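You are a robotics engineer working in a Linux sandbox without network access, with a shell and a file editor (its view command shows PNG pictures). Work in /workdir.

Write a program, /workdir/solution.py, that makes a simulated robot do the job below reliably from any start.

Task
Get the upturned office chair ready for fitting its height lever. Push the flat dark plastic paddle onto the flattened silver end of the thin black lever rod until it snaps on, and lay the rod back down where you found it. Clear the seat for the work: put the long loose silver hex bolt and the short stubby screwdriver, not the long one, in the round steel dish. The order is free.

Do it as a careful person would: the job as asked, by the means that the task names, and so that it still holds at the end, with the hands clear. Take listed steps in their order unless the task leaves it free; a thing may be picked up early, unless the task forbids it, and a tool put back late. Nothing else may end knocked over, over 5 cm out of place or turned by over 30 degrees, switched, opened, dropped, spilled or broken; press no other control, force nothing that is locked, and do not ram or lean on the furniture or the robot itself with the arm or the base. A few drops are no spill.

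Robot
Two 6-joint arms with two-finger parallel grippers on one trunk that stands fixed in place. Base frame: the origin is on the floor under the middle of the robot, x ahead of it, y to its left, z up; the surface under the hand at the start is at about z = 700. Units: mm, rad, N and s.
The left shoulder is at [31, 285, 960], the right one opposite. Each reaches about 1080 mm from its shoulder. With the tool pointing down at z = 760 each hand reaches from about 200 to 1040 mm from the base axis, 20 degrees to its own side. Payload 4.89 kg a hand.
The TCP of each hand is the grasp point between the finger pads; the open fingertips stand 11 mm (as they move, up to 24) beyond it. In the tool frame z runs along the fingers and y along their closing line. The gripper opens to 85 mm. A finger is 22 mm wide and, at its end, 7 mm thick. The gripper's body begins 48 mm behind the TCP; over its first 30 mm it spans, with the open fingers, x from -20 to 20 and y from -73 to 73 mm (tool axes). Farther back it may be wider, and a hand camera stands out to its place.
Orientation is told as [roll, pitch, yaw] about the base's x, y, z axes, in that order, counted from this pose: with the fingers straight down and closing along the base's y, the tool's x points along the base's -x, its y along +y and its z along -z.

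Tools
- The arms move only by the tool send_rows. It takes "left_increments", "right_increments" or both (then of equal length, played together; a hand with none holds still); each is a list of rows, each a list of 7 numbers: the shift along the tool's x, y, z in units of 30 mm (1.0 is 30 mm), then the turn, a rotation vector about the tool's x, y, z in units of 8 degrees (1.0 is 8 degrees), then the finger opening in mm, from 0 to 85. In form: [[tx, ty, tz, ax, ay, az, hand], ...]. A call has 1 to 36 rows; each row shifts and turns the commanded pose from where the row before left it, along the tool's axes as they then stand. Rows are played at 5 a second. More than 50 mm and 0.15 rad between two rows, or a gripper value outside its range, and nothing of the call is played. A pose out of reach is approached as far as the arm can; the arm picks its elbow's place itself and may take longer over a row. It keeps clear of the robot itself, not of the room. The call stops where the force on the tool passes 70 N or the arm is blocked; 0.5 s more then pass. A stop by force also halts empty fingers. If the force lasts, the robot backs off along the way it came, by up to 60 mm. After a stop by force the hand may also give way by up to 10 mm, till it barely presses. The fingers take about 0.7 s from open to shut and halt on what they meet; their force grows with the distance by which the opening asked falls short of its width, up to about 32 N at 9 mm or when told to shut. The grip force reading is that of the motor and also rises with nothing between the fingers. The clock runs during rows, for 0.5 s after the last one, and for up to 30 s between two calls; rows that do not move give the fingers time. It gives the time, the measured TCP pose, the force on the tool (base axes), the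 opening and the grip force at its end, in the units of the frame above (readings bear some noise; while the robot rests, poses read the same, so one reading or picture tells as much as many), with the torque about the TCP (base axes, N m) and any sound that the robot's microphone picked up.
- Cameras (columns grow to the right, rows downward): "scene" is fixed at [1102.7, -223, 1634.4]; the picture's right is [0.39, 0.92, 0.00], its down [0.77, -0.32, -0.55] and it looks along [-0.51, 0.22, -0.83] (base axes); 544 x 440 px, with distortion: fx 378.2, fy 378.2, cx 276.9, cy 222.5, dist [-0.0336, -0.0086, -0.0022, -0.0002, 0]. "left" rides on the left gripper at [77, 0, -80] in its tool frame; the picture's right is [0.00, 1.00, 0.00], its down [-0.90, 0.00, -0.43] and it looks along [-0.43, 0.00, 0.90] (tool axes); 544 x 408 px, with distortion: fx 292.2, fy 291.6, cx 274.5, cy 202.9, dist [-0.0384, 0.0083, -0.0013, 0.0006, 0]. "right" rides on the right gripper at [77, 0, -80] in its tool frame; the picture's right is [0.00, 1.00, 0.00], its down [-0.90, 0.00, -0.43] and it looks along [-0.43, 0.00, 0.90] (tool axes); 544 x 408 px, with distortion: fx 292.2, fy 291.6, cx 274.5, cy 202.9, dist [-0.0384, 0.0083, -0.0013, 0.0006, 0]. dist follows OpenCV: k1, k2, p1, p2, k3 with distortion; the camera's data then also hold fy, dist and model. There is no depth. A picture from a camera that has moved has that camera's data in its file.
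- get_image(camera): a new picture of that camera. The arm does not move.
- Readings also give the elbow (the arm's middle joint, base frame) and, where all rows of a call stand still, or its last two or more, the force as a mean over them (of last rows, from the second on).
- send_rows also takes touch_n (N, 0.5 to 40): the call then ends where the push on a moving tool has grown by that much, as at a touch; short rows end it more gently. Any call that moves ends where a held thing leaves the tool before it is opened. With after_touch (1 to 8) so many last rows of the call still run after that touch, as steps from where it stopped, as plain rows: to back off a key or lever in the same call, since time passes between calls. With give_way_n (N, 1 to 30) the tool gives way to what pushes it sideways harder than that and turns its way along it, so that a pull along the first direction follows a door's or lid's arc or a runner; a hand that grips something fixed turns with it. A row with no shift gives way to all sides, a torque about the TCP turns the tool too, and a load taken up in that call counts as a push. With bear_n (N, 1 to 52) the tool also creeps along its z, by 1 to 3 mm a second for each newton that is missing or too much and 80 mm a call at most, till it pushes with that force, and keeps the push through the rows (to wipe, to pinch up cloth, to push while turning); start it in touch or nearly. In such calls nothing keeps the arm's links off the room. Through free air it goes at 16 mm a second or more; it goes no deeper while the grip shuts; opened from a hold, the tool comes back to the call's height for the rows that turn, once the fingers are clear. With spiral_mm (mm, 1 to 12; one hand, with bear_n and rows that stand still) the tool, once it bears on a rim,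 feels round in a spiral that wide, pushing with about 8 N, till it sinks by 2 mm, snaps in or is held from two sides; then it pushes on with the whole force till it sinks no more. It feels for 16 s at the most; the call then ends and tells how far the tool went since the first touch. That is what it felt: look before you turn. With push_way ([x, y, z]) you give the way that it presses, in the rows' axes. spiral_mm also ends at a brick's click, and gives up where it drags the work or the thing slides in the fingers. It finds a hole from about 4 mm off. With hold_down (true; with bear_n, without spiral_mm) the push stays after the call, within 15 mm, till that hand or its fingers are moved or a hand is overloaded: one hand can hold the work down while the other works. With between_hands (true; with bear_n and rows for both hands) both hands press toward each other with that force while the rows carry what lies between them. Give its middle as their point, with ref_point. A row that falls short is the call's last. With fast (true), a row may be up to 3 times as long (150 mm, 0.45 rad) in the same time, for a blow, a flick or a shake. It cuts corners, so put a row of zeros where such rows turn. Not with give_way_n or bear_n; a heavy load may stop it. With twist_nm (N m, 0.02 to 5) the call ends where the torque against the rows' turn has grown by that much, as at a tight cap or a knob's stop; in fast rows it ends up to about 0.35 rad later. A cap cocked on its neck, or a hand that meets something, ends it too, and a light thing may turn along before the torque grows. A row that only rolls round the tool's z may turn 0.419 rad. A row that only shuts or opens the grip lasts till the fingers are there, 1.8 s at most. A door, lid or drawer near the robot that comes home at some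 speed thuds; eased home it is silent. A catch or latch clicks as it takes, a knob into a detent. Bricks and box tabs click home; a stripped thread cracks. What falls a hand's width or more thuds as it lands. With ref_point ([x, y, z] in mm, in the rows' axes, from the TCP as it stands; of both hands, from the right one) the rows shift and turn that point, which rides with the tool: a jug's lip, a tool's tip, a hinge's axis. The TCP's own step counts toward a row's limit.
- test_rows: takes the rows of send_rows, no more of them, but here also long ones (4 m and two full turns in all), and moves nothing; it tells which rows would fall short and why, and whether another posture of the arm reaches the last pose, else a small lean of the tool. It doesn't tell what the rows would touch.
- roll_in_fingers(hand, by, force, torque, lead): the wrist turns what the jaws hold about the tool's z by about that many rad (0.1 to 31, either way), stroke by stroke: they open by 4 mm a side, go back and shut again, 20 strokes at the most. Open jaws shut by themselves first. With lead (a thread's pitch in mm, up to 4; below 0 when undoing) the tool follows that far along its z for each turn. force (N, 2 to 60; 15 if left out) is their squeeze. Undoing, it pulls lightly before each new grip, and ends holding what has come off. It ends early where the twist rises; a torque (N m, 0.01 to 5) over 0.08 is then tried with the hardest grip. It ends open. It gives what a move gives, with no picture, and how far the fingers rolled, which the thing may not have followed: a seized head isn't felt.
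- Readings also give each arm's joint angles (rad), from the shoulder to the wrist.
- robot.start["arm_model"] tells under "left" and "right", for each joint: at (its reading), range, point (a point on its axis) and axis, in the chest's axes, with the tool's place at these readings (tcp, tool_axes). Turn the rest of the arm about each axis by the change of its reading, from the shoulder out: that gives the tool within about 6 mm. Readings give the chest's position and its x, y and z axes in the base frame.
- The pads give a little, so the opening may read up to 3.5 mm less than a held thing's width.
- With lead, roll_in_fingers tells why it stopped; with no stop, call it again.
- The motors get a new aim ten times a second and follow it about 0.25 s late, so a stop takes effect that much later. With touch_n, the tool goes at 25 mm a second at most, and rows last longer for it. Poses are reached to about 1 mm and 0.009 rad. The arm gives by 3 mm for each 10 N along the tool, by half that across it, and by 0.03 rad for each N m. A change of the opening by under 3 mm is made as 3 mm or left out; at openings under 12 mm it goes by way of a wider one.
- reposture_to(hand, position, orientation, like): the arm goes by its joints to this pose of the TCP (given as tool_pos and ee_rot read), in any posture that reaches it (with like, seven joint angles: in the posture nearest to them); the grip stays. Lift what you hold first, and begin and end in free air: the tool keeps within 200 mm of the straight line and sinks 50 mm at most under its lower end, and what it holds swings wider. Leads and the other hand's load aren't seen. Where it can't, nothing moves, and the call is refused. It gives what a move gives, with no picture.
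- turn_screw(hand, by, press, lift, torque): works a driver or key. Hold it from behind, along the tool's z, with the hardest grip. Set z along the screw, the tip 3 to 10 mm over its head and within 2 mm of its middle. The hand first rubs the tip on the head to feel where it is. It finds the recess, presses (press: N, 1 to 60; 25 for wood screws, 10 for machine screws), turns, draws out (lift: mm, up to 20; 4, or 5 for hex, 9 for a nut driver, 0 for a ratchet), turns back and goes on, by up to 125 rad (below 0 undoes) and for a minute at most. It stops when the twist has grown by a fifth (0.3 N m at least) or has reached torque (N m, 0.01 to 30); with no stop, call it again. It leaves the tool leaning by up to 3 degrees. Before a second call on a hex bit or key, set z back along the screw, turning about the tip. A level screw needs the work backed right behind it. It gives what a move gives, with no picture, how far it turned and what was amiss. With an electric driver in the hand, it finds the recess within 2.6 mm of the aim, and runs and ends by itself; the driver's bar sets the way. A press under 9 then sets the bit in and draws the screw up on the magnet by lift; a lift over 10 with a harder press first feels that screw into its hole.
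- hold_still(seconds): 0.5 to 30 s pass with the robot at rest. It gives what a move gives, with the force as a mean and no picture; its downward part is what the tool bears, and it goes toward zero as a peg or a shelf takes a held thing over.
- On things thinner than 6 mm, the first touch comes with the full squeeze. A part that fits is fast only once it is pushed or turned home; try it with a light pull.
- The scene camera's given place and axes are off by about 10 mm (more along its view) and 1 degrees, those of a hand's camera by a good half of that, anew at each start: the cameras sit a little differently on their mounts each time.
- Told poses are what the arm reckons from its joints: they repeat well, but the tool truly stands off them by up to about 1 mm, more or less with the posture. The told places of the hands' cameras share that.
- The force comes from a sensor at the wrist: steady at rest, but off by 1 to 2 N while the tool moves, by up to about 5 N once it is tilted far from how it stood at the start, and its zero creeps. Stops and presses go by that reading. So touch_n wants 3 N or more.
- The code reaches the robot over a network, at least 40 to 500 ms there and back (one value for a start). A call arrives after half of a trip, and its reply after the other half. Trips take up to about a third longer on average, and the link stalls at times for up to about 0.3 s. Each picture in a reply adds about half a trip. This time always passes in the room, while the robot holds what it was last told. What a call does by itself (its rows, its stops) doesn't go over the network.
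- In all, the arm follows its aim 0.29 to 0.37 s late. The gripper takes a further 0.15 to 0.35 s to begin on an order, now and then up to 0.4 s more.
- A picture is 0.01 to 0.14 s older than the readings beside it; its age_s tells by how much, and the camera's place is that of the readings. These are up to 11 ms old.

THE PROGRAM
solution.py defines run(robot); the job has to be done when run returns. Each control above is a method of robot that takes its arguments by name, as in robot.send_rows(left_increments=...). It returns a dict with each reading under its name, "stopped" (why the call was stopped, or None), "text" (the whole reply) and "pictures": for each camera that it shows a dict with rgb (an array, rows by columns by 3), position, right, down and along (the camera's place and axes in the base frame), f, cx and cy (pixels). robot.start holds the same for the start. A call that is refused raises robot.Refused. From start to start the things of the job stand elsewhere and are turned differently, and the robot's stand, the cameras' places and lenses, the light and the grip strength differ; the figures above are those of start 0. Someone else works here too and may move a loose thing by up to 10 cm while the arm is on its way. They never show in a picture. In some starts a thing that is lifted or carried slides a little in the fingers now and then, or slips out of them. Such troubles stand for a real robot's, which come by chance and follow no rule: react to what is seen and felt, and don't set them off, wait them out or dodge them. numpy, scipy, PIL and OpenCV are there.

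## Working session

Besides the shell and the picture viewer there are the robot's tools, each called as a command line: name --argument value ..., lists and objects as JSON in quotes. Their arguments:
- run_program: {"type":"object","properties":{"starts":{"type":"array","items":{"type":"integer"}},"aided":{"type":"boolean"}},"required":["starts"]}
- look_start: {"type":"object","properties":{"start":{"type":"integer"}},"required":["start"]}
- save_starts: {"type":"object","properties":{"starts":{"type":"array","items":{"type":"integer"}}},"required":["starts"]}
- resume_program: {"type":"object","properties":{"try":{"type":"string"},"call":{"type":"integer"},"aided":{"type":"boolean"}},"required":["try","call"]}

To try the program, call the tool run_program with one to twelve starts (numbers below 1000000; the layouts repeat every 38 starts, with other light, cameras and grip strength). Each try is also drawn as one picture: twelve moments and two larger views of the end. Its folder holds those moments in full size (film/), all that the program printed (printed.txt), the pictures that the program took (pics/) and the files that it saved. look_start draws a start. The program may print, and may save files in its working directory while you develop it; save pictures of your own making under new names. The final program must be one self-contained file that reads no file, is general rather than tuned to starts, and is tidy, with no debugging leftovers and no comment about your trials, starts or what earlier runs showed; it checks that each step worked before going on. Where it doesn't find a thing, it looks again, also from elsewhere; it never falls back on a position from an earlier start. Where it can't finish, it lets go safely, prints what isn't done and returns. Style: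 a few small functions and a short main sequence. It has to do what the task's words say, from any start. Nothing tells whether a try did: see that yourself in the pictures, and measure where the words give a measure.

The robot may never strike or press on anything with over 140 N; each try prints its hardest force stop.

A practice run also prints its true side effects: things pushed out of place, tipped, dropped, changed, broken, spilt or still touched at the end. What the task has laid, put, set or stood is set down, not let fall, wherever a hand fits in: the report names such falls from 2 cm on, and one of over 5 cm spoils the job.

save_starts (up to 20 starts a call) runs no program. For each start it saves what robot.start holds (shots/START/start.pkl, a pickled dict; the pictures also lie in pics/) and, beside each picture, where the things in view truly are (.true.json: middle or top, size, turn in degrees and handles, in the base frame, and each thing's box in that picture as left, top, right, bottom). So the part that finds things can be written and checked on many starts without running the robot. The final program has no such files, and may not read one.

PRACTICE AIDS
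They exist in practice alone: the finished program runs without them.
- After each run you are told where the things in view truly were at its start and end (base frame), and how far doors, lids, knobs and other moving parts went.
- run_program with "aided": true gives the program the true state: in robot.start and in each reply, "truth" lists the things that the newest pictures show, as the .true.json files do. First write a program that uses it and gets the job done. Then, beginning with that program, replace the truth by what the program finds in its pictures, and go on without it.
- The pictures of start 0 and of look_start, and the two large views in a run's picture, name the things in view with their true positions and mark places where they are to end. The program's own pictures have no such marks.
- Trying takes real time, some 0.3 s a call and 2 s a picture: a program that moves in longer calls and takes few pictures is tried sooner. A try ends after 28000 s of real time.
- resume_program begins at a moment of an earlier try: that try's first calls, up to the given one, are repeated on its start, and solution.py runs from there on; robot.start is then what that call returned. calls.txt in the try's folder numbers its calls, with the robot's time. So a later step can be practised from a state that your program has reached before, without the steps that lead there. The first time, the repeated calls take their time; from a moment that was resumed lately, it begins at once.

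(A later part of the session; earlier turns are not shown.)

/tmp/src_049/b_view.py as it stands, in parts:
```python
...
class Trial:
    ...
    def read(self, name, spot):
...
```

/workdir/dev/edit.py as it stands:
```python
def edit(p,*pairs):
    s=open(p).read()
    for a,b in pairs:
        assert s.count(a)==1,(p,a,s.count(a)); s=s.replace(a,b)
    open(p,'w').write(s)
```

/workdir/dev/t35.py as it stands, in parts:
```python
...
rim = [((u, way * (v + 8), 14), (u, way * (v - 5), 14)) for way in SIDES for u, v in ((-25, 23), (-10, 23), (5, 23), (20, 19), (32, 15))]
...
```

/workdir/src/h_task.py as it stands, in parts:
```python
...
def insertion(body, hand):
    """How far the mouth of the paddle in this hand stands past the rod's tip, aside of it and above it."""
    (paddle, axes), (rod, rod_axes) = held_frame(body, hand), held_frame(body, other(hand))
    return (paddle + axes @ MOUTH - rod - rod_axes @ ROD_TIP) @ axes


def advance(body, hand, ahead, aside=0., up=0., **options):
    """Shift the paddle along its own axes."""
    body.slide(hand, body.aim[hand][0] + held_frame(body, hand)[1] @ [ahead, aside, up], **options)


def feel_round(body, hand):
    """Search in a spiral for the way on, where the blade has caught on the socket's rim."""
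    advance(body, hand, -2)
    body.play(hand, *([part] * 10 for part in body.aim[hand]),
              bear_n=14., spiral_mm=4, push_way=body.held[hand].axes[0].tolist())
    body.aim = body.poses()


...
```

```bash
cd /workdir && cat src/f_find.py src/g_grasp.py; cat dev/debug.py; cat dev/ps.sh dev/lg.sh
```

```text
# ---------------------------------------------------------------- finding things

def find_chair(body):
    """Draw both hands back and look ahead for the chair, whose legs reach out over the bench."""
    views = []
    for height, yaw in ((1150, 10), (1250, -10)):
        for hand, arm in body.arms.items():
            body.go(hand, arm.postures([430, -230 * arm.side, height], tool_axes(yaw * arm.side, 35))[0])
        views += [body.look(hand) for hand in HANDS]
        chair = locate(views, 'chair', [1000, 0, SEAT], 500)
        if chair.score > LOOKS['chair'].sure:
            body.room.chair = chair
            return
    raise Trouble('the chair is not to be seen')


def calibrate(body, hand):
    """Learn how a hand's camera sits on its mount, from views of the bench; give points on the bench."""
    chair = body.room.chair
    way = unit((body.arms[hand].base - chair.point) * [1, 1, 0])
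    ahead = np.degrees(np.arctan2(-way[1], -way[0]))
    for aside in (0, -160, 160):
        spot = np.r_[chair.point[:2], BENCH] + 500 * way + aside * body.arms[hand].side * np.cross(UP, way)
        views = [view for distance, slant, yaw in ((420, 10, 0), (260, 20, -60), (260, 20, 60), (230, 40, 0))
                 if (view := body.look_at(spot, distance, [hand], slant=slant, bearing=ahead + yaw))]
        body.mount[hand], spots = fit_mount([view.picture for view in views], spot)
        if spots > 100:
            return np.concatenate([bench_points(view, spot) for view in views])
    raise Trouble(f'the {hand} camera shows too little of the bench')


def sight(room, views, name, centre, radius, laid_at=None):
    """The likeliest place of a thing within a radius of a spot, on the surface at that spot's height.

    A thing needs less proof at the place where it was laid down.
    """
    def weight(points):
        trust = 0.12 * (np.linalg.norm(points - laid_at.point, axis=-1) < 12) if laid_at else 0
        return room.may_bear(name, points) * (1 + trust)

    return locate(views, name, centre, radius, weight)


def note(room, view, name, centre, radius):
    """Note where a wide view seems to show a thing whose place is not known."""
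    if name not in room.things and (place := sight(room, [view], name, centre, radius)).score > LOOKS[name].sure:
        room.things[name] = place


def survey(body):
    """Find the chair, set up the cameras, mark out the bench and take stock of the seat."""
    find_chair(body)
    bench = np.concatenate([calibrate(body, hand) for hand in HANDS])
    body.room.mark_out(bench, [arm.base for arm in body.arms.values()])
    views = [view for spot in seat_spots(body.room.chair)[:2] if (view := body.look_at(spot, 300))]
    if views:
        body.room.chair = locate(views, 'chair', body.room.chair.point, 40)
    for view, name in itertools.product(views, FOR_THE_DISH):
        note(body.room, view, name, body.room.chair.world([*SEAT_MIDDLE, 0]), 280)


def seat_spots(chair):
    """The seat's quarters, the nearer ones first."""
    spots = chair.world([(*(SEAT_MIDDLE + (ahead * 80, way * 120)), 0) for ahead in SIDES for way in SIDES])
    return sorted(spots, key=lambda spot: (spot - chair.point) @ unit(chair.point * [1, 1, 0]))


def search_spots(room, name):
    """Where to look for a thing, the likeliest spots first."""
    bench = [np.array([x, y, BENCH]) for x in (550, 750, 380) for y in (-130, 230, -380, 450)]
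    spots = [spot for spot in bench if off_seat(room.chair, spot) > 40 and beyond(room.bench, spot) < 30]
    if name in FOR_THE_DISH:
        spots = seat_spots(room.chair) + spots
    if last := room.things.get(name):
        spots = [np.array([last.x, last.y, level]) for level in {last.z, BENCH} - {DISH_FLOOR}] + spots
    if name in FOR_THE_DISH and 'dish' in room.things:
        spots.append(np.array([*room.things['dish'][:2], DISH_FLOOR]))
    near = last or (name == 'paddle' and room.things.get('rod'))
    return sorted(spots, key=lambda spot: near.apart(spot) if near else 0)


def look_closely(body, name):
    """Look closely at a thing's noted place until two looks in a row agree on where it is; else forget the place."""
    looks, guess = LOOKS[name], body.room.things.pop(name)
    laid_at = guess if name in body.laid and guess.z == DISH_FLOOR else None
    for more in (0, 15, 0, 15):
        views = [view for slant in looks.slants
                 if (view := body.look_at(guess.point, looks.distance, slant=slant + more))]
        places = [sight(body.room, views, name, guess.point, radius, laid_at) for radius in (8, 130) if views]
        place = max(places, key=lambda place: place.score, default=guess._replace(score=0))
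        if place.score > looks.sure and place.apart(guess) < 8:
            body.room.things[name] = place
            return place
        if place.score < 0.8 * looks.sure:
            return None
        guess = place
    return None


def find(body, name):
    """Where a thing lies now. Looks where it was last seen, then everywhere, then again from other angles."""
    spots = search_spots(body.room, name)
    if name in body.room.things and (place := look_closely(body, name)):
        return place
    for slant, spot in itertools.product((15, 35), spots):
        if view := body.look_at(spot, {BENCH: 400, SEAT: 300, DISH_FLOOR: 220}[spot[2]], slant=slant):
            for wanted in dict.fromkeys(['dish', name] if spot[2] == BENCH else [name]):
                note(body.room, view, wanted, spot, 260)
        if name in body.room.things and (place := look_closely(body, name)):
            return place
    raise Stuck(f'the {name} is not to be seen')


# ---------------------------------------------------------------- picking up and setting down

Hold = namedtuple('Hold', 'along up width opening heading cost')
Hold.__doc__ = """Where on a thing the pads close, its width there, the opening that clears it, and the way across."""
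HOLDS = {'bolt': [Hold(1, 6.7, 10, 28, 0, 0), Hold(-8, 7.3, 10, 28, 0, 8), Hold(11, 6, 10, 28, 0, 8),
                  Hold(1, 6.7, 10, 20, 0, 12), Hold(0, 6, 58, 76, 90, 30), Hold(0, 6, 58, 70, 90, 40)],
         'stubby': [Hold(-20, 15, 32, 52, 0, 0), Hold(-14, 15, 32, 43, 0, 12), Hold(27, 13, 5, 21, 0, 25),
                    Hold(35, 13, 5, 21, 0, 35)],
         'rod': [Hold(-20, 7.2, 8, 30, 0, 0)],
         'paddle': [Hold(-12, 7, 46, 66, 0, 0)]}
HOLDS['lever'] = HOLDS['rod'] + [Hold(24, 9, 8, 30, 0, 15), Hold(85, 11.5, 8, 30, 0, 35)]
TIP_GAP = 1.5       # between the fingertips and the surface under them
TOUCH = 6.          # the push that counts as a touch
GIVE = 30.          # leaves the surface under the fingers out of their clearance


class Grasp(namedtuple('Grasp', 'name hand hold tcp axes skew hover cost')):
    """The tool's pose in a thing's own frame. The closing fingers turn the thing by skew."""

    def tool(self, place):
        """The tool's pose on the thing as it lies at a place."""
        pivot = np.array([self.hold.along, 0, 0])
        spin = turn('z', place.yaw + self.skew)
        return place.world(pivot) + (self.tcp - pivot) @ spin.T, spin @ self.axes

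    @property
    def load(self):
        """The thing's balls in the tool frame."""
        balls = SHAPES[self.name]
        return np.c_[(balls[:, :3] - self.tcp) @ self.axes, balls[:, 3]]


def pad_poses(hold, flips, leans, rolls):
    """Tool poses in a thing's frame that set the pads as low as they can go, and how far they then reach past it."""
    axes = turn('z', hold.heading + flips) @ turn('x', rolls) @ tool_axes(0, leans)
    slope = np.abs(axes[:, 2])
    aside = 7 * np.minimum(slope[:, 0] / 0.5, 1)
    contact = np.max([finger_reach(gap) - (hold.up - TIP_GAP - (11 - aside) * slope[:, 0] - (gap / 2 + 7) * slope[:, 1])
                      / slope[:, 2] for gap in (hold.width, hold.opening)], 0)
    pad = np.stack([-np.sign(axes[:, 2, 0]) * aside, 0 * aside, contact], -1)
    return [hold.along, 0, hold.up] - np.einsum('nij,nj->ni', axes, pad), axes, finger_reach(hold.width) - contact


def fouls(name, hold, tcps, axes):
    """Whether the shutting fingers would meet a thicker part of a thing first."""
    return (between(carried(finger_balls(hold.width), tcps, axes), SHAPES[name]) < -2.6) & (hold.heading == 0)


def tightness(clearance):
    """The cost of having only this much room."""
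    return np.where(clearance > 0, 4 * np.maximum(14 - clearance, 0), np.inf)


def grasps(body, name, place, leans=range(-70, 71, 5), rolls=range(-30, 31, 10), skews=range(-48, 49, 12)):
    """The ways to take a thing that lies at a place, best first."""
    found = []
    for hand, hold, skew in itertools.product(HANDS, HOLDS[name], skews):
        if hold.heading and skew:
            continue
        hold = hold._replace(opening=hold.opening + 0.3 * abs(skew),
                             cost=hold.cost + body.random.uniform(0, 12 * body.misses[name]))
        flips, lean, roll = grid((0, 180), leans, rolls)
        tcps, axes, depth = pad_poses(hold, flips, lean, roll)
        points, frames = Grasp(name, hand, hold, tcps, axes, skew, 0, 0).tool(place)
        postures = body.arms[hand].postures(points, frames)
        in_reach = body.arms[hand].unfold(postures)[2] > STRETCHED
        usable = np.flatnonzero(in_reach & (depth > 2) & ~fouls(name, hold, tcps, axes))

        def room(back, up=0):
            moved = body.arms[hand].postures((points - back * frames[:, :, 2] + up * UP)[usable], frames[usable])
            return body.clearance(hand, moved, hold.opening, NO_LOAD, alone=True, give=GIVE, ignore=name)

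        if len(usable):
            near = np.minimum.reduce([room(0), room(0, 25), room(20), room(45)])
            hovers = np.where(np.minimum(room(70), room(90)) > 10, 90, 45)
            costs = (0.4 * np.abs(lean) + np.abs(roll) + 6 * np.maximum(0.7 * hold.up - depth, 0)
                     + 0.15 * effort(body.posture(hand), postures))[usable]
            turning = abs(skew) * (0.6 + abs(skew) / 80) * np.sqrt(hold.width / 10)
            crossing = 0.04 * max(place.y * body.arms[hand].side, 0)
            costs += hold.cost + turning + crossing + tightness(near) + 0.1 * (90 - hovers)
            found += [Grasp(name, hand, hold, tcps[i], axes[i], skew, back, cost)
                      for i, back, cost in zip(usable, hovers, costs) if np.isfinite(cost)]
    return sorted(found, key=lambda grasp: grasp.cost)


def require(body, grasp, condition, complaint):
    """Give a grasp up, and count it as missed, unless the condition holds."""
    if not condition:
        body.misses[grasp.name] += 1
        raise Trouble(f'the {grasp.name} {complaint}')


def check_hold(body, grasp):
    """The fingers must stand as far apart as the thing, held as meant, keeps them."""
    require(body, grasp, -3.5 < body.gap(grasp.hand) - grasp.hold.width < 2.5, 'does not sit between the fingers')


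def still_lies(view, name, place):
    """False if a view from well above does not show a thing at its place."""
    seen = search([view], name, place.point, 6, 1.5, place.yaw + np.linspace(-6, 6, 5))
    share = view.shows(place.world(SHAPES[name][:, :3]))
    return seen.score >= 0.75 * share * LOOKS[name].sure or unit(view.eye - place.point)[2] < 0.7


def hover(body, grasp, place):
    """Bring the open hand before a thing."""
    tcp, axes = grasp.tool(place)
    require(body, grasp, body.reach_pose(grasp.hand, tcp - grasp.hover * axes[:, 2], axes), 'is out of reach')


def grip(body, grasp, place):
    """From the hover, feel the fingers down round a thing and shut them."""
    hand, (tcp, axes) = grasp.hand, grasp.tool(place)
    body.set_fingers(hand, grasp.hold.opening)
    if body.slide(hand, tcp - 20 * axes[:, 2], axes, touch_n=TOUCH) or body.slide(hand, tcp, step=2.5, touch_n=TOUCH):
        require(body, grasp, np.linalg.norm(body.pose(hand)[0] - tcp) < 4, 'does not let the fingers by')
        body.slide(hand, body.pose(hand)[0] + TIP_GAP * UP)
    body.set_fingers(hand, 0)
    check_hold(body, grasp)
    body.held[hand], body.refuge[hand] = grasp, body.room.things.pop(grasp.name)
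    body.laid.discard(grasp.name)


def pick_up(body, grasp):
    """Hover over a thing, see that it still lies there, grip it and lift it."""
    name, hand, place = grasp.name, grasp.hand, body.room.things[grasp.name]
    hover(body, grasp, place)
    require(body, grasp, body.misses[name] > 1 or still_lies(body.look(hand), name, place), 'has moved')
    grip(body, grasp, place)
    body.found.setdefault(name, place)
    body.slide(hand, body.aim[hand][0] + 20 * UP, step=6.)
    check_hold(body, grasp)


def held_frame(body, hand):
    """The middle and the axes of what a hand holds."""
    grasp, (tcp, axes) = body.held[hand], body.pose(hand)
    return tcp - axes @ grasp.axes.T @ grasp.tcp, axes @ grasp.axes.T


def under_load(body, hand):
    """The place that lies under what a hand holds."""
    middle, axes = held_frame(body, hand)
    return Place(*middle[:2], float(body.room.levels(middle)), np.degrees(np.arctan2(axes[1, 0], axes[0, 0])))


def let_go(body, hand):
    """Open the fingers a little, draw them back the way they point, and open them wide."""
    grasp, (tcp, axes) = body.held[hand], body.pose(hand)
    if grasp:
        body.room.things[grasp.name], body.held[hand] = under_load(body, hand), None
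    body.set_fingers(hand, min(max(body.gap(hand) + 14, body.opening[hand]), 85))
    ways = np.array([-70 * axes[:, 2], 70 * UP, -45 * axes[:, 2], 45 * UP, 25 * UP])
    steps = (tcp + np.multiply.outer(ways, [0.3, 0.6, 1]).swapaxes(1, 2)).reshape(-1, 3)
    postures = body.arms[hand].postures(steps, np.tile(axes, (len(steps), 1, 1)))
    room = body.clearance(hand, postures, give=GIVE, ignore=grasp and grasp.name).reshape(-1, 3).min(1)
    body.slide(hand, tcp + ways[np.argmax(np.minimum(room, 6))], step=8.)
    if body.clearance(hand, body.posture(hand)[None], 85.)[0] > 3:
        body.set_fingers(hand, 85)


def set_down(body, hand, tcp):
    """Lower what the hand holds and let go where it touches; if that is not at about this pose, lift it again."""
    start = body.aim[hand][0]
    touched = (body.slide(hand, tcp + 14 * UP, step=5., touch_n=TOUCH)
               or body.slide(hand, tcp - 22 * UP, step=1.5, touch_n=TOUCH / 1.5))
    if not body.bears(hand):
        raise Trouble(f'the {body.held[hand].name} has slipped out of the fingers')
    if not touched or body.pose(hand)[0][2] > tcp[2] + 20:
        body.slide(hand, start, step=8.)
        return False
    body.slide(hand, body.pose(hand)[0] + 0.8 * UP)
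    body.laid.add(body.held[hand].name)
    let_go(body, hand)
    return True


def lay(body, hand, place):
    """Lay what the hand holds at a place that is free."""
    name, (tcp, axes) = body.held[hand].name, body.held[hand].tool(place)
    free = body.room.levels(place.point) == place.z and body.room.clearance(placed(SHAPES[name], place), give=GIVE) > 0
    if not (free and body.reach_pose(hand, tcp + 22 * UP, axes) and set_down(body, hand, tcp)):
        raise Trouble(f'the {name} cannot be laid down there')


import time as _time, pickle as _pickle, traceback as _tb
_run = run
_NAMES = {'bolt': 'hex bolt', 'stubby': 'stubby screwdriver', 'dish': 'steel parts dish', 'rod': 'height lever rod', 'paddle': 'lever paddle', 'lever': 'height lever rod'}
def run(robot):
    np.set_printoptions(precision=1, suppress=True, linewidth=200)
    out = open('log.txt', 'w'); G = globals(); S = {'truth': {}, 'n': 0, 'body': None}; views = []
    def log(*a): out.write(' '.join(map(str, a)) + '\n'); out.flush()
    def P(p): return 'None' if p is None else f'({p.x:.1f},{p.y:.1f},{p.z:.0f} y{p.yaw:.1f} s{p.score:.2f})'
    def T(n):
        t = S['truth'].get(_NAMES.get(n)); return '' if t is None else f"true {t['centre']} y{t.get('yaw')} tilt{t.get('tilt')}"
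    class Spy:
        start = robot.start; Refused = robot.Refused
        def __getattr__(s, k):
            def f(**kw):
                r = getattr(robot, k)(**kw); S['n'] += 1
                if 'truth' in r and k == 'get_image': S['truth'] = {t['name']: t for t in r['truth']}
                if k == 'send_rows':
                    h = 'left' if 'left_increments' in kw else 'right'
                    extra = [l for l in r['text'].split('\n') if l and not l.startswith(('left_', 'right_', 'left joints', 'right joints', 'chest', 'time', 'truth'))]
                    opts = {a: b for a, b in kw.items() if 'incr' not in a and a != 'push_way'}
                    if extra or r['stopped'] or 'bear_n' in opts or kw[h + '_increments'][-1][6] == 0:
                        log(f"   #{S['n']} t{r['time']:.0f} {h} {len(kw[h + '_increments'])}r", opts or '', np.array(r[h + '_tool_pos']), 'F', np.array(r[h + '_force']), 'gap', r[h + '_finger_gap'], r[h + '_grip_force'], ' '.join(extra).replace('the force on the tool changed by as much as was asked; the commanded pose now lies on the row\'s line, as far along as the tool got', 'TOUCH').replace('; the commanded pose is now the measured one', '')[:300])
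                return r
            return f
    def wrapf(name, before=None, after=None):
        f = G[name]
        def g(*a, **k):
            if before: before(*a, **k)
            r = f(*a, **k)
            if after: after(r, *a, **k)
            return r
        G[name] = g
    def keep(r, room, vs, name, centre, radius, *a):
        log(f"  #{S['n']} sight {name} r{radius}", P(r), T(name))
        for i, view in enumerate(vs[::-1]): views.append((S['n'] - i, name, view.picture, view.eye, view.axes, view.blockers, tuple(r), S['truth'].get(_NAMES[name])))
    def init(body, *a): S['body'] = body
    def inhand(body, *a):
        if 'truth' not in robot.start: return
        for h in HANDS:
            g = body.held[h]
            if g:
                for cam in (h, 'scene'):
                    body.robot.get_image(camera=cam); t = S['truth'].get(_NAMES[g.name])
                    if t:
                        tcp, ax = body.pose(h); R = ax @ g.axes.T
                        mid = {'bolt': 8.5, 'stubby': 16, 'rod': 8, 'lever': 8, 'paddle': 7}[g.name]
                        log('   inhand', g.name, (np.array(t['centre']) - tcp) @ R + g.tcp - [0, 0, mid], 'dyaw', round(wrap(t['yaw'] + 90 * (g.name in ('rod', 'lever', 'paddle')) - np.degrees(np.arctan2(R[1, 0], R[0, 0]))), 1), 'tilt', t.get('tilt')); break
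    wrapf('sight', after=keep)
    def sl(r, view, name, place):
        log(f"  #{S['n']} still {name}", r, T(name)); views.append((S['n'], name, view.picture, view.eye, view.axes, view.blockers, tuple(place), S['truth'].get(_NAMES[name])))
    wrapf('still_lies', after=sl)
    wrapf('plan_fitting', after=lambda r, body, rod, paddle: log('plan', r[0].hand, np.r_[rod.local(r[2].point), r[2].yaw - rod.yaw], 'depth', depth_on_blade(rod, paddle)))
    wrapf('survey', init, lambda r, body: log('chair', P(body.room.chair), 'mounts', body.mount['left'][:3], body.mount['right'][:3]))
    wrapf('survey', after=lambda r, body: _pickle.dump((body.room.bench.points[body.room.bench.vertices], body.room.span.points[body.room.span.vertices]), open('hull.pkl', 'wb')))
    wrapf('pick_up', lambda body, g: log(f"#{S['n']} PICK {g.name} {g.hand} tilt{np.degrees(np.arccos(-g.axes[2,2])):.0f} roll{np.degrees(np.arcsin(g.axes[2,1])):.0f} sk{g.skew} {tuple(g.hold)} hv{g.hover} c{g.cost:.0f}"))
    wrapf('set_down', lambda body, hand, tcp: (log(f"#{S['n']} SET", tcp), inhand(body)))
    wrapf('insertion', after=lambda r, *a: log('   ins', r))
    wrapf('push_home', lambda body, h, d: (log(f"#{S['n']} PUSH", P(under_load(body, other(h)))), inhand(body)), lambda r, *a: log('pushed', r))
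    wrapf('holds_fast', after=lambda r, *a: log('fast', r))
    wrapf('plan_raking', after=lambda r, body, name, place: log(f"#{S['n']} RAKE", name, P(place), r[0].hand, r[0].hold.along, r[1], r[3]))
    wrapf('sweep', lambda body, hand, name, tcp, axes, stroke, rise: log(f"#{S['n']} SWEEP", hand, name, tcp, axes[:, 2] * 10, stroke, rise), lambda r, body, *a: log('swept', body.now['left_force'], body.now['right_force']))
    wrapf('recover', lambda body: log(f"#{S['n']} RECOVER"))
    G['print'] = lambda *a: log('PRINT', *a)
    try: _run(Spy())
    except Exception: log(_tb.format_exc()); raise
    finally:
        log('cpu', round(_time.process_time())); _pickle.dump(views, open('views.pkl', 'wb'))
#!/bin/bash
# ps.sh prefix: troubles and pushes of each start of a run
for d in /workdir/runs/$1_start*; do r=$(basename $d); echo "${r#*start}: $(dev/lg.sh $r 'PRINT|RAKE|SWEEP|Trace|^ ins|^pushed|^fast|heard: (snap|pop|thud|crack)' 400 | sed -E 's/.*heard: (\w+).*/<\1>/; s/^ ins \[ ?/[/; s/PRINT (Trouble: )?//; s/^pushed (.).*/p\1/; s/^fast (.).*/f\1/; s/did not arrive.*left the tool.*/lost it/' | cut -c1-70 | tr '\n' ' ')"; done
#!/bin/bash
# lg.sh run [grep pattern]: compact log
sed -e 's/stopped in row/@row/' -e "s/{'touch_n': \([0-9.]*\)}/T\1/" -e 's/  */ /g' -e 's/\.0\([],]\)/\1/g' /workdir/runs/$1/log.txt | grep -E "${2:-.}" | cut -c1-${3:-230}
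```

```bash
cd /workdir && rm -rf /tmp/src_055 && cp -r src /tmp/src_055 && python3 - <<'E'
exec(open('dev/edit.py').read())
edit('src/h_task.py', ('''    """Search in a spiral for the way on, where the blade has caught on the socket's rim."""
    advance(body, hand, -2)
''', '''    """Search in a spiral for the way on where the blade has caught; at the mouth, begin a little higher."""
    advance(body, hand, -2, up=2. * (insertion(body, hand)[0] < 8))
'''))
E
dev/build.sh dbg && timeout 500 python3 dev/fake.py 0 1 2>&1 | tail -5
```

```text
1633 solution.py
0 bolt:l tilt55 roll0 sk24 hd0 hv90 c58 | stubby:r tilt40 roll0 sk0 hd0 hv90 c17 | site[ 30. -60.  45.  45.] | rod:l tilt0 roll0 sk0 hd0 hv90 c8 | paddle:r tilt0 roll0 sk0 hd0 hv90 c2 | ins[-25.   0.  -0.] 63c 532r 9s
1 bolt:l tilt30 roll0 sk0 hd0 hv90 c18 | stubby:l tilt30 roll0 sk0 hd0 hv90 c16 | site[ 30. -60.  45.  45.] | rod:l tilt0 roll0 sk0 hd0 hv90 c12 | paddle:r tilt0 roll0 sk0 hd0 hv90 c3 | ins[-25.   0.   0.] 63c 523r 8s
```

run_program --starts '[200,182,194,206,207,208,209,210,211,212,213,214]'

```text
start 200: the program ran to its end; ended at 368 s after 166 calls; force stops 0; side effects: none; picture: runs/056_start200/film.png
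truly, at the start (base frame, mm): height lever rod middle [536.0, -24.0, 708.0], turned -90.0 degrees; hex bolt middle [981.0, 363.0, 779.0], turned -155.0 degrees; steel parts dish middle [677.0, 375.0, 721.0], turned -43.0 degrees; stubby screwdriver middle [990.0, 44.0, 786.0], turned -66.0 degrees; lever paddle middle [591.0, -200.0, 707.0], turned -90.0 degrees; sponge middle [745.0, -310.0, 716.0]; castor middle [843.0, 290.0, 1229.0], turned -90.0 degrees; third castor wheel middle [843.0, 287.0, 1245.0], turned to -0.0 degrees (shut 0.0, open 360.0); worn castor middle [941.0, -24.0, 1229.0], turned -90.0 degrees; worn castor wheel middle [941.0, -27.0, 1245.0], turned to -0.0 degrees (shut 0.0, open 360.0)
truly, at the end (base frame, mm): height lever rod middle [536.0, -25.0, 708.0], turned -90.0 degrees; hex bolt middle [696.0, 376.0, 722.0], turned -117.0 degrees; steel parts dish middle [677.0, 375.0, 721.0], turned -43.0 degrees; stubby screwdriver middle [661.0, 379.0, 730.0], turned 45.0 degrees
truly, parts that move: third castor wheel turns from 0 (shut) to 360 (open) degrees: -0 at the start, -0 to -0 on the way, -0 at the end; worn castor wheel turns from 0 (shut) to 360 (open) degrees: -0 at the start, -0 to -0 on the way, -0 at the end; tool drawer slides from 0 (shut) to 330 (open) mm: 0 at the start, 0 to 0 on the way, 0 at the end; tilt tension knob turns from 0 (shut) to 2160 (open) degrees: 720 at the start, 720 to 720 on the way, 720 at the end; gas lift socket turns from 0 (shut) to 12 (open) degrees: -0 at the start, -0 to -0 on the way, -0 at the end; gas lift column slides from 0 (shut) to 100 (open) mm: 69.2 at the start, 69.2 to 69.4 on the way, 69.4 at the end; lever keeper screw turns from 0 (shut) to 1080 (open) degrees: 0 at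 the start, 0 to 0 on the way, 0 at the end; keeper tab washer turns from 0 (shut) to 180 (open) degrees: -0 at the start, -0 to -0 on the way, -0 at the end

start 182: the program ran to its end; ended at 350 s after 156 calls; force stops 0; side effects: none; picture: runs/056_start182/film.png
truly, at the start (base frame, mm): height lever rod middle [586.0, -24.0, 708.0], turned -90.0 degrees; hex bolt middle [1035.0, 25.0, 779.0], turned -104.0 degrees; steel parts dish middle [573.0, 263.0, 721.0], turned 149.0 degrees; stubby screwdriver middle [984.0, 352.0, 786.0], turned 77.0 degrees; castor middle [892.0, 290.0, 1229.0], turned -90.0 degrees; third castor wheel middle [892.0, 287.0, 1245.0], turned to -0.0 degrees (shut 0.0, open 360.0); lever paddle middle [641.0, -200.0, 707.0], turned -90.0 degrees
truly, at the end (base frame, mm): height lever rod middle [587.0, -23.0, 708.0], turned -90.0 degrees; hex bolt middle [587.0, 257.0, 723.0], turned -120.0 degrees; steel parts dish middle [573.0, 263.0, 721.0], turned 149.0 degrees; stubby screwdriver middle [557.0, 265.0, 730.0], turned 44.0 degrees
truly, parts that move: third castor wheel turns from 0 (shut) to 360 (open) degrees: -0 at the start, -0 to -0 on the way, -0 at the end; tool drawer slides from 0 (shut) to 330 (open) mm: 0 at the start, 0 to 0 on the way, 0 at the end; worn castor wheel turns from 0 (shut) to 360 (open) degrees: -0 at the start, -0 to -0 on the way, -0 at the end; parts drawer slides from 0 (shut) to 330 (open) mm: 0 at the start, 0 to 0 on the way, 0 at the end; tilt tension knob turns from 0 (shut) to 2160 (open) degrees: 720 at the start, 720 to 720 on the way, 720 at the end; gas lift socket turns from 0 (shut) to 12 (open) degrees: -0 at the start, -0 to -0 on the way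, -0 at the end; lever keeper screw turns from 0 (shut) to 1080 (open) degrees: 0 at the start, 0 to 0 on the way, 0 at the end; keeper tab washer turns from 0 (shut) to 180 (open) degrees: -0 at the start, -0 to -0 on the way, -0 at the end

start 194: the program ran to its end; ended at 392 s after 164 calls; force stops 0; side effects: none; picture: runs/056_start194/film.png
truly, at the start (base frame, mm): height lever rod middle [536.0, -74.0, 708.0], turned -90.0 degrees; hex bolt middle [946.0, 194.0, 779.0], turned 105.0 degrees; steel parts dish middle [527.0, 179.0, 721.0], turned 2.0 degrees; stubby screwdriver middle [964.0, 61.0, 786.0], turned -165.0 degrees; castor middle [843.0, 240.0, 1229.0], turned -90.0 degrees; third castor wheel middle [843.0, 237.0, 1245.0], turned to -0.0 degrees (shut 0.0, open 360.0); lever paddle middle [591.0, -250.0, 707.0], turned -90.0 degrees
truly, at the end (base frame, mm): height lever rod middle [537.0, -74.0, 708.0], turned -90.0 degrees; hex bolt middle [546.0, 180.0, 723.0], turned 59.0 degrees; steel parts dish middle [527.0, 179.0, 721.0], turned 2.0 degrees; stubby screwdriver middle [510.0, 181.0, 730.0], turned -90.0 degrees
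truly, parts that move: third castor wheel turns from 0 (shut) to 360 (open) degrees: -0 at the start, -0 to -0 on the way, -0 at the end; tool drawer slides from 0 (shut) to 330 (open) mm: 0 at the start, 0 to 0 on the way, 0 at the end; worn castor wheel turns from 0 (shut) to 360 (open) degrees: -0 at the start, -0 to -0 on the way, -0 at the end; tilt tension knob turns from 0 (shut) to 2160 (open) degrees: 720 at the start, 720 to 720 on the way, 720 at the end; gas lift socket turns from 0 (shut) to 12 (open) degrees: -0 at the start, -0 to -0 on the way, -0 at the end; lever keeper screw turns from 0 (shut) to 1080 (open) degrees: 0 at the start, 0 to 0 on the way, 0 at the end; keeper tab washer turns from 0 (shut) to 180 (open) degrees: -0 at the start, -0 to -0 on the way, -0 at the end; gas lift column slides from 0 (shut) to 100 (open) mm: 69.2 at the start, 69.2 to 69.4 on the way, 69.4 at the end

start 206: the program ran to its end; ended at 348 s after 135 calls; force stops 0; side effects: none; picture: runs/056_start206/film.png
truly, at the start (base frame, mm): height lever rod middle [536.0, -24.0, 708.0], turned -90.0 degrees; hex bolt middle [883.0, 354.0, 779.0], turned -173.0 degrees; steel parts dish middle [542.0, 93.0, 721.0], turned 101.0 degrees; stubby screwdriver middle [954.0, 154.0, 786.0], turned -164.0 degrees; castor middle [843.0, 290.0, 1229.0], turned -90.0 degrees; third castor wheel middle [843.0, 287.0, 1245.0], turned to -0.0 degrees (shut 0.0, open 360.0); lever paddle middle [591.0, -200.0, 707.0], turned -90.0 degrees; sponge middle [745.0, -310.0, 716.0]
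truly, at the end (base frame, mm): height lever rod middle [537.0, -23.0, 708.0], turned -90.0 degrees; hex bolt middle [562.0, 105.0, 723.0], turned 90.0 degrees; steel parts dish middle [542.0, 93.0, 721.0], turned 101.0 degrees; stubby screwdriver middle [530.0, 87.0, 730.0], turned -60.0 degrees
truly, parts that move: third castor wheel turns from 0 (shut) to 360 (open) degrees: -0 at the start, -0 to -0 on the way, -0 at the end; tool drawer slides from 0 (shut) to 330 (open) mm: 0 at the start, 0 to 0 on the way, 0 at the end; worn castor wheel turns from 0 (shut) to 360 (open) degrees: -0 at the start, -0 to -0 on the way, -0 at the end; tilt tension knob turns from 0 (shut) to 2160 (open) degrees: 720 at the start, 720 to 720 on the way, 720 at the end; gas lift socket turns from 0 (shut) to 12 (open) degrees: -0 at the start, -0 to -0 on the way, -0 at the end; lever keeper screw turns from 0 (shut) to 1080 (open) degrees: 0 at the start, 0 to 0 on the way, 0 at the end; keeper tab washer turns from 0 (shut) to 180 (open) degrees: -0 at the start, -0 to -0 on the way, -0 at the end; gas lift column slides from 0 (shut) to 100 (open) mm: 69.2 at the start, 69.2 to 69.4 on the way, 69.4 at the end

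start 207: the program ran to its end; ended at 313 s after 135 calls; force stops 0; side effects: none; picture: runs/056_start207/film.png
truly, at the start (base frame, mm): height lever rod middle [586.0, -24.0, 708.0], turned -90.0 degrees; hex bolt middle [997.0, 198.0, 779.0], turned 10.0 degrees; steel parts dish middle [600.0, 89.0, 721.0], turned 5.0 degrees; stubby screwdriver middle [995.0, 290.0, 786.0], turned -179.0 degrees; castor middle [893.0, 290.0, 1229.0], turned -90.0 degrees; third castor wheel middle [893.0, 287.0, 1245.0], turned to -0.0 degrees (shut 0.0, open 360.0); lever paddle middle [641.0, -200.0, 707.0], turned -90.0 degrees; sponge middle [795.0, -310.0, 716.0]
truly, at the end (base frame, mm): height lever rod middle [587.0, -23.0, 708.0], turned -90.0 degrees; hex bolt middle [619.0, 86.0, 723.0], turned 43.0 degrees; steel parts dish middle [600.0, 89.0, 721.0], turned 5.0 degrees; stubby screwdriver middle [583.0, 94.0, 730.0], turned -105.0 degrees
truly, parts that move: third castor wheel turns from 0 (shut) to 360 (open) degrees: -0 at the start, -0 to -0 on the way, -0 at the end; tool drawer slides from 0 (shut) to 330 (open) mm: 0 at the start, 0 to 0 on the way, 0 at the end; worn castor wheel turns from 0 (shut) to 360 (open) degrees: -0 at the start, -0 to -0 on the way, -0 at the end; tilt tension knob turns from 0 (shut) to 2160 (open) degrees: 720 at the start, 720 to 720 on the way, 720 at the end; gas lift socket turns from 0 (shut) to 12 (open) degrees: -0 at the start, -0 to -0 on the way, -0 at the end; lever keeper screw turns from 0 (shut) to 1080 (open) degrees: 0 at the start, 0 to 0 on the way, 0 at the end; keeper tab washer turns from 0 (shut) to 180 (open) degrees: -0 at the start, -0 to -0 on the way,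 -0 at the end; five-star base turns from 0 (shut) to 360 (open) degrees: -0 at the start, -0 to -0 on the way, -0 at the end

start 208: the program ran to its end; ended at 429 s after 164 calls; force stops 0; side effects: none; picture: runs/056_start208/film.png
truly, at the start (base frame, mm): height lever rod middle [586.0, -74.0, 708.0], turned -90.0 degrees; hex bolt middle [1028.0, 145.0, 779.0], turned 70.0 degrees; steel parts dish middle [573.0, 289.0, 721.0], turned 93.0 degrees; stubby screwdriver middle [1034.0, -3.0, 786.0], turned -77.0 degrees; castor middle [893.0, 240.0, 1229.0], turned -90.0 degrees; lever paddle middle [641.0, -250.0, 707.0], turned -90.0 degrees; third castor wheel middle [893.0, 237.0, 1245.0], turned to -0.0 degrees (shut 0.0, open 360.0); sponge middle [795.0, -360.0, 716.0]; parts drawer middle [667.0, -420.0, 591.0], slid to 0.0 (shut 0.0, open 330.0)
truly, at the end (base frame, mm): height lever rod middle [586.0, -74.0, 708.0], turned -90.0 degrees; hex bolt middle [589.0, 294.0, 719.0], turned 121.0 degrees; steel parts dish middle [573.0, 289.0, 721.0], turned 93.0 degrees; stubby screwdriver middle [558.0, 286.0, 730.0], turned -48.0 degrees
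truly, parts that move: third castor wheel turns from 0 (shut) to 360 (open) degrees: -0 at the start, -0 to -0 on the way, -0 at the end; parts drawer slides from 0 (shut) to 330 (open) mm: 0 at the start, 0 to 0 on the way, 0 at the end; tool drawer slides from 0 (shut) to 330 (open) mm: 0 at the start, 0 to 0 on the way, 0 at the end; worn castor wheel turns from 0 (shut) to 360 (open) degrees: 0 at the start, 0 to 0 on the way, 0 at the end; tilt tension knob turns from 0 (shut) to 2160 (open) degrees: 720 at the start, 720 to 720 on the way, 720 at the end; gas lift socket turns from 0 (shut) to 12 (open) degrees: -0 at the start, -0 to -0 on the way, -0 at the end; lever keeper screw turns from 0 (shut) to 1080 (open) degrees: 0 at the start, 0 to 0 on the way, 0 at the end; keeper tab washer turns from 0 (shut) to 180 (open) degrees: -0 at the start, -0 to -0 on the way, -0 at the end

start 209: the program ran to its end; ended at 326 s after 141 calls; force stops 0; side effects: none; picture: runs/056_start209/film.png
truly, at the start (base frame, mm): height lever rod middle [486.0, -74.0, 708.0], turned -90.0 degrees; hex bolt middle [872.0, 286.0, 779.0], turned -152.0 degrees; steel parts dish middle [525.0, 156.0, 721.0], turned -23.0 degrees; stubby screwdriver middle [971.0, 19.0, 786.0], turned -69.0 degrees; castor middle [793.0, 240.0, 1229.0], turned -90.0 degrees; third castor wheel middle [793.0, 237.0, 1245.0], turned to -0.0 degrees (shut 0.0, open 360.0); lever paddle middle [541.0, -250.0, 707.0], turned -90.0 degrees; worn castor middle [891.0, -74.0, 1229.0], turned -90.0 degrees; sponge middle [695.0, -360.0, 716.0]; worn castor wheel middle [891.0, -77.0, 1245.0], turned to -0.0 degrees (shut 0.0, open 360.0)
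truly, at the end (base frame, mm): height lever rod middle [486.0, -75.0, 708.0], turned -90.0 degrees; hex bolt middle [542.0, 167.0, 723.0], turned 148.0 degrees; steel parts dish middle [525.0, 156.0, 721.0], turned -23.0 degrees; stubby screwdriver middle [515.0, 144.0, 730.0], turned -45.0 degrees
truly, parts that move: third castor wheel turns from 0 (shut) to 360 (open) degrees: -0 at the start, -0 to -0 on the way, -0 at the end; worn castor wheel turns from 0 (shut) to 360 (open) degrees: -0 at the start, -0 to -0 on the way, -0 at the end; tool drawer slides from 0 (shut) to 330 (open) mm: 0 at the start, 0 to 0 on the way, 0 at the end; tilt tension knob turns from 0 (shut) to 2160 (open) degrees: 720 at the start, 720 to 720 on the way, 720 at the end; gas lift socket turns from 0 (shut) to 12 (open) degrees: -0 at the start, -0 to -0 on the way, -0 at the end; gas lift column slides from 0 (shut) to 100 (open) mm: 69.2 at the start, 69.2 to 69.4 on the way, 69.4 at the end; keeper tab washer turns from 0 (shut) to 180 (open) degrees: -0 at the start, -0 to -0 on the way, -0 at the end; lever keeper screw turns from 0 (shut) to 1080 (open) degrees: 0 at the start, 0 to 0 on the way, 0 at the end

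start 210: the program ran to its end; ended at 448 s after 200 calls; force stops 0; side effects: none; picture: runs/056_start210/film.png
truly, at the start (base frame, mm): height lever rod middle [536.0, -74.0, 708.0], turned -90.0 degrees; hex bolt middle [1013.0, 142.0, 779.0], turned -71.0 degrees; steel parts dish middle [618.0, 309.0, 721.0], turned -44.0 degrees; stubby screwdriver middle [968.0, -17.0, 786.0], turned -178.0 degrees; castor middle [843.0, 240.0, 1229.0], turned -90.0 degrees; third castor wheel middle [843.0, 237.0, 1245.0], turned to -0.0 degrees (shut 0.0, open 360.0); lever paddle middle [591.0, -250.0, 707.0], turned -90.0 degrees; sponge middle [745.0, -360.0, 716.0]
truly, at the end (base frame, mm): height lever rod middle [536.0, -76.0, 708.0], turned -90.0 degrees; hex bolt middle [636.0, 314.0, 723.0], turned -76.0 degrees; steel parts dish middle [618.0, 309.0, 721.0], turned -44.0 degrees; stubby screwdriver middle [606.0, 302.0, 730.0], turned -45.0 degrees
truly, parts that move: third castor wheel turns from 0 (shut) to 360 (open) degrees: -0 at the start, -0 to -0 on the way, -0 at the end; tool drawer slides from 0 (shut) to 330 (open) mm: 0 at the start, 0 to 0 on the way, 0 at the end; worn castor wheel turns from 0 (shut) to 360 (open) degrees: -0 at the start, -0 to -0 on the way, -0 at the end; tilt tension knob turns from 0 (shut) to 2160 (open) degrees: 720 at the start, 720 to 720 on the way, 720 at the end; gas lift socket turns from 0 (shut) to 12 (open) degrees: -0 at the start, -0 to -0 on the way, -0 at the end; gas lift column slides from 0 (shut) to 100 (open) mm: 69.2 at the start, 69.2 to 69.4 on the way, 69.4 at the end; lever keeper screw turns from 0 (shut) to 1080 (open) degrees: 0 at the start, 0 to 0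 on the way, 0 at the end; keeper tab washer turns from 0 (shut) to 180 (open) degrees: -0 at the start, -0 to -0 on the way, -0 at the end

start 211: the program ran to its end; ended at 372 s after 140 calls; force stops 0; side effects: none; picture: runs/056_start211/film.png
truly, at the start (base frame, mm): height lever rod middle [536.0, -74.0, 708.0], turned -90.0 degrees; hex bolt middle [917.0, 282.0, 779.0], turned -5.0 degrees; steel parts dish middle [566.0, 377.0, 721.0], turned 10.0 degrees; stubby screwdriver middle [1005.0, 23.0, 786.0], turned 71.0 degrees; lever paddle middle [591.0, -250.0, 707.0], turned -90.0 degrees; sponge middle [745.0, -360.0, 716.0]; castor middle [843.0, 240.0, 1229.0], turned -90.0 degrees; third castor wheel middle [843.0, 237.0, 1245.0], turned to -0.0 degrees (shut 0.0, open 360.0); cross-head screwdriver middle [1003.0, -244.0, 711.0], turned -22.0 degrees; worn castor middle [941.0, -74.0, 1229.0], turned -90.0 degrees; worn castor wheel middle [941.0, -77.0, 1245.0], turned to -0.0 degrees (shut 0.0, open 360.0)
truly, at the end (base frame, mm): height lever rod middle [537.0, -74.0, 708.0], turned -89.0 degrees; hex bolt middle [585.0, 373.0, 723.0], turned 44.0 degrees; steel parts dish middle [566.0, 377.0, 721.0], turned 10.0 degrees; stubby screwdriver middle [549.0, 379.0, 730.0], turned 32.0 degrees
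truly, parts that move: third castor wheel turns from 0 (shut) to 360 (open) degrees: -0 at the start, -0 to -0 on the way, -0 at the end; worn castor wheel turns from 0 (shut) to 360 (open) degrees: -0 at the start, -0 to -0 on the way, -0 at the end; tool drawer slides from 0 (shut) to 330 (open) mm: 0 at the start, 0 to 0 on the way, 0 at the end; tilt tension knob turns from 0 (shut) to 2160 (open) degrees: 720 at the start, 720 to 720 on the way, 720 at the end; gas lift socket turns from 0 (shut) to 12 (open) degrees: -0 at the start, -0 to -0 on the way, -0 at the end; gas lift column slides from 0 (shut) to 100 (open) mm: 69.2 at the start, 69.2 to 69.4 on the way, 69.4 at the end; lever keeper screw turns from 0 (shut) to 1080 (open) degrees: 0 at the start, 0 to 0 on the way, 0 at the end; keeper tab washer turns from 0 (shut) to 180 (open) degrees: -0 at the start, -0 to -0 on the way, -0 at the end

start 212: the program ran to its end; ended at 316 s after 137 calls; force stops 0; side effects: none; picture: runs/056_start212/film.png
truly, at the start (base frame, mm): height lever rod middle [536.0, -124.0, 708.0], turned -90.0 degrees; hex bolt middle [1002.0, -103.0, 779.0], turned -35.0 degrees; steel parts dish middle [658.0, 17.0, 721.0], turned -44.0 degrees; stubby screwdriver middle [970.0, 15.0, 786.0], turned -40.0 degrees; lever paddle middle [591.0, -300.0, 707.0], turned -90.0 degrees; sponge middle [745.0, -410.0, 716.0]; tool drawer middle [617.0, 64.0, 591.0], slid to 0.0 (shut 0.0, open 330.0); near left plate screw middle [1007.0, 196.0, 767.0], turned -75.0 degrees
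truly, at the end (base frame, mm): height lever rod middle [537.0, -125.0, 708.0], turned -90.0 degrees; hex bolt middle [673.0, 15.0, 723.0], turned -61.0 degrees; steel parts dish middle [658.0, 17.0, 721.0], turned -44.0 degrees; stubby screwdriver middle [640.0, 6.0, 730.0], turned 93.0 degrees
truly, parts that move: tool drawer slides from 0 (shut) to 330 (open) mm: 0 at the start, 0 to 0 on the way, 0 at the end; third castor wheel turns from 0 (shut) to 360 (open) degrees: -0 at the start, -0 to -0 on the way, -0 at the end; worn castor wheel turns from 0 (shut) to 360 (open) degrees: -0 at the start, -0 to -0 on the way, 0 at the end; gas lift socket turns from 0 (shut) to 12 (open) degrees: -0 at the start, -0 to -0 on the way, -0 at the end; lever keeper screw turns from 0 (shut) to 1080 (open) degrees: 0 at the start, 0 to 0 on the way, 0 at the end; keeper tab washer turns from 0 (shut) to 180 (open) degrees: -0 at the start, -0 to -0 on the way, -0 at the end; five-star base turns from 0 (shut) to 360 (open) degrees: -0 at the start, -0 to -0 on the way, -0 at the end; tilt tension knob turns from 0 (shut) to 2160 (open) degrees: 720 at the start, 720 to 720 on the way, 720 at the end

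start 213: the program ran to its end; ended at 417 s after 197 calls; force stops 0; side effects: none; picture: runs/056_start213/film.png
truly, at the start (base frame, mm): height lever rod middle [536.0, -24.0, 708.0], turned -90.0 degrees; hex bolt middle [1011.0, 223.0, 779.0], turned -143.0 degrees; steel parts dish middle [600.0, 232.0, 721.0], turned -66.0 degrees; stubby screwdriver middle [988.0, 18.0, 786.0], turned 84.0 degrees; castor middle [843.0, 290.0, 1229.0], turned -90.0 degrees; third castor wheel middle [843.0, 287.0, 1245.0], turned to -0.0 degrees (shut 0.0, open 360.0); lever paddle middle [591.0, -200.0, 707.0], turned -90.0 degrees; sponge middle [745.0, -310.0, 716.0]
truly, at the end (base frame, mm): height lever rod middle [536.0, -25.0, 708.0], turned -90.0 degrees; hex bolt middle [606.0, 238.0, 723.0], turned -122.0 degrees; steel parts dish middle [600.0, 232.0, 721.0], turned -66.0 degrees; stubby screwdriver middle [634.0, 233.0, 730.0], turned 91.0 degrees
truly, parts that move: third castor wheel turns from 0 (shut) to 360 (open) degrees: -0 at the start, -0 to -0 on the way, -0 at the end; tool drawer slides from 0 (shut) to 330 (open) mm: 0 at the start, 0 to 0 on the way, 0 at the end; worn castor wheel turns from 0 (shut) to 360 (open) degrees: -0 at the start, -0 to -0 on the way, 0 at the end; tilt tension knob turns from 0 (shut) to 2160 (open) degrees: 720 at the start, 720 to 720 on the way, 720 at the end; gas lift socket turns from 0 (shut) to 12 (open) degrees: -0 at the start, -0 to -0 on the way, -0 at the end; gas lift column slides from 0 (shut) to 100 (open) mm: 69.2 at the start, 69.2 to 69.4 on the way, 69.4 at the end; lever keeper screw turns from 0 (shut) to 1080 (open) degrees: 0 at the start, 0 to 0 on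 the way, 0 at the end; keeper tab washer turns from 0 (shut) to 180 (open) degrees: -0 at the start, -0 to -0 on the way, -0 at the end

start 214: the program ran to its end; ended at 383 s after 139 calls; force stops 0; side effects: none; picture: runs/056_start214/film.png
truly, at the start (base frame, mm): height lever rod middle [536.0, -124.0, 708.0], turned -90.0 degrees; hex bolt middle [895.0, 230.0, 779.0], turned -27.0 degrees; steel parts dish middle [668.0, 110.0, 721.0], turned 9.0 degrees; stubby screwdriver middle [976.0, -11.0, 786.0], turned -169.0 degrees; lever paddle middle [591.0, -300.0, 707.0], turned -90.0 degrees; sponge middle [745.0, -410.0, 716.0]; castor middle [843.0, 190.0, 1229.0], turned -90.0 degrees; third castor wheel middle [843.0, 187.0, 1245.0], turned to -0.0 degrees (shut 0.0, open 360.0)
truly, at the end (base frame, mm): height lever rod middle [538.0, -126.0, 708.0], turned -90.0 degrees; hex bolt middle [685.0, 118.0, 723.0], turned -30.0 degrees; steel parts dish middle [668.0, 110.0, 721.0], turned 9.0 degrees; stubby screwdriver middle [648.0, 108.0, 730.0], turned 120.0 degrees
truly, parts that move: third castor wheel turns from 0 (shut) to 360 (open) degrees: -0 at the start, -0 to -0 on the way, -0 at the end; tool drawer slides from 0 (shut) to 330 (open) mm: 0 at the start, 0 to 0 on the way, 0 at the end; worn castor wheel turns from 0 (shut) to 360 (open) degrees: -0 at the start, -0 to -0 on the way, -0 at the end; tilt tension knob turns from 0 (shut) to 2160 (open) degrees: 720 at the start, 720 to 720 on the way, 720 at the end; gas lift socket turns from 0 (shut) to 12 (open) degrees: -0 at the start, -0 to -0 on the way, -0 at the end; lever keeper screw turns from 0 (shut) to 1080 (open) degrees: 0 at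 the start, 0 to 0 on the way, 0 at the end; keeper tab washer turns from 0 (shut) to 180 (open) degrees: -0 at the start, -0 to -0 on the way, -0 at the end; five-star base turns from 0 (shut) to 360 (open) degrees: -0 at the start, -0 to -0 on the way, -0 at the end
```

```bash
cd /workdir && dev/ps.sh 056 | sed -E 's/(\[[^]]*\] )\1+/\1/g' | cut -c1-500
```

```text
182: [-24. -0.5 -0.2] [41.2 0.1 0.9] <snap> pT fT Done. 
194: the left hand was @row 6 (left hand): the held thing left the tool; th [-24.9 -0.4 -0.6] [41.2 0.2 -0.1] <snap> pT fT Done. 
200: the bolt has slipped out of the fingers. [-26. -0.2 -0.5] [13.9 0.6 0.5] [39.4 0.3 0.7] <snap> pT fT Done. 
206: [-23.2 0. -0. ] [41.8 0.3 0. ] <snap> pT fT Done. 
207: [-24.4 -0.6 -0.6] [39.8 -0.5 0.4] <snap> pT fT Done. 
208: the left hand was @row 18 (left hand): the held thing left the tool; t [-24.8 -0.2 0.3] [-0.6 0.2 0. ] [40.2 0. 3.5] <snap> pT fT Done. 
209: [-25.8 -1.7 -1.1] [40.7 0.4 0.1] <snap> pT fT Done. 
210: [-27.3 -0.7 0.1] [54.2 -0.2 -1. ] pF fF [30.7 -0.1 0. ] the paddle did not go on. [-24.4 -1.3 0.2] [41.2 -0.3 0.2] <snap> pT fT Done. 
211: [-24.7 -3. 0.2] [41.7 0.3 0.6] <snap> pT fT Done. 
212: [-24.1 -0.1 -1.4] [41.7 -0.3 -0.5] <snap> pT fT Done. 
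213: [-24.6 -0.6 0.4] [53.1 -0.1 -1.6] pF fF [30.2 0.1 0.2] the paddle did not go on. [-24.7 0.4 1.5] [41.4 -0.4 0.7] <snap> pT fT Done. 
214: [-23.8 -1.2 -0.5] [42.7 0.3 -0.6] <snap> pT fT Done. 
```

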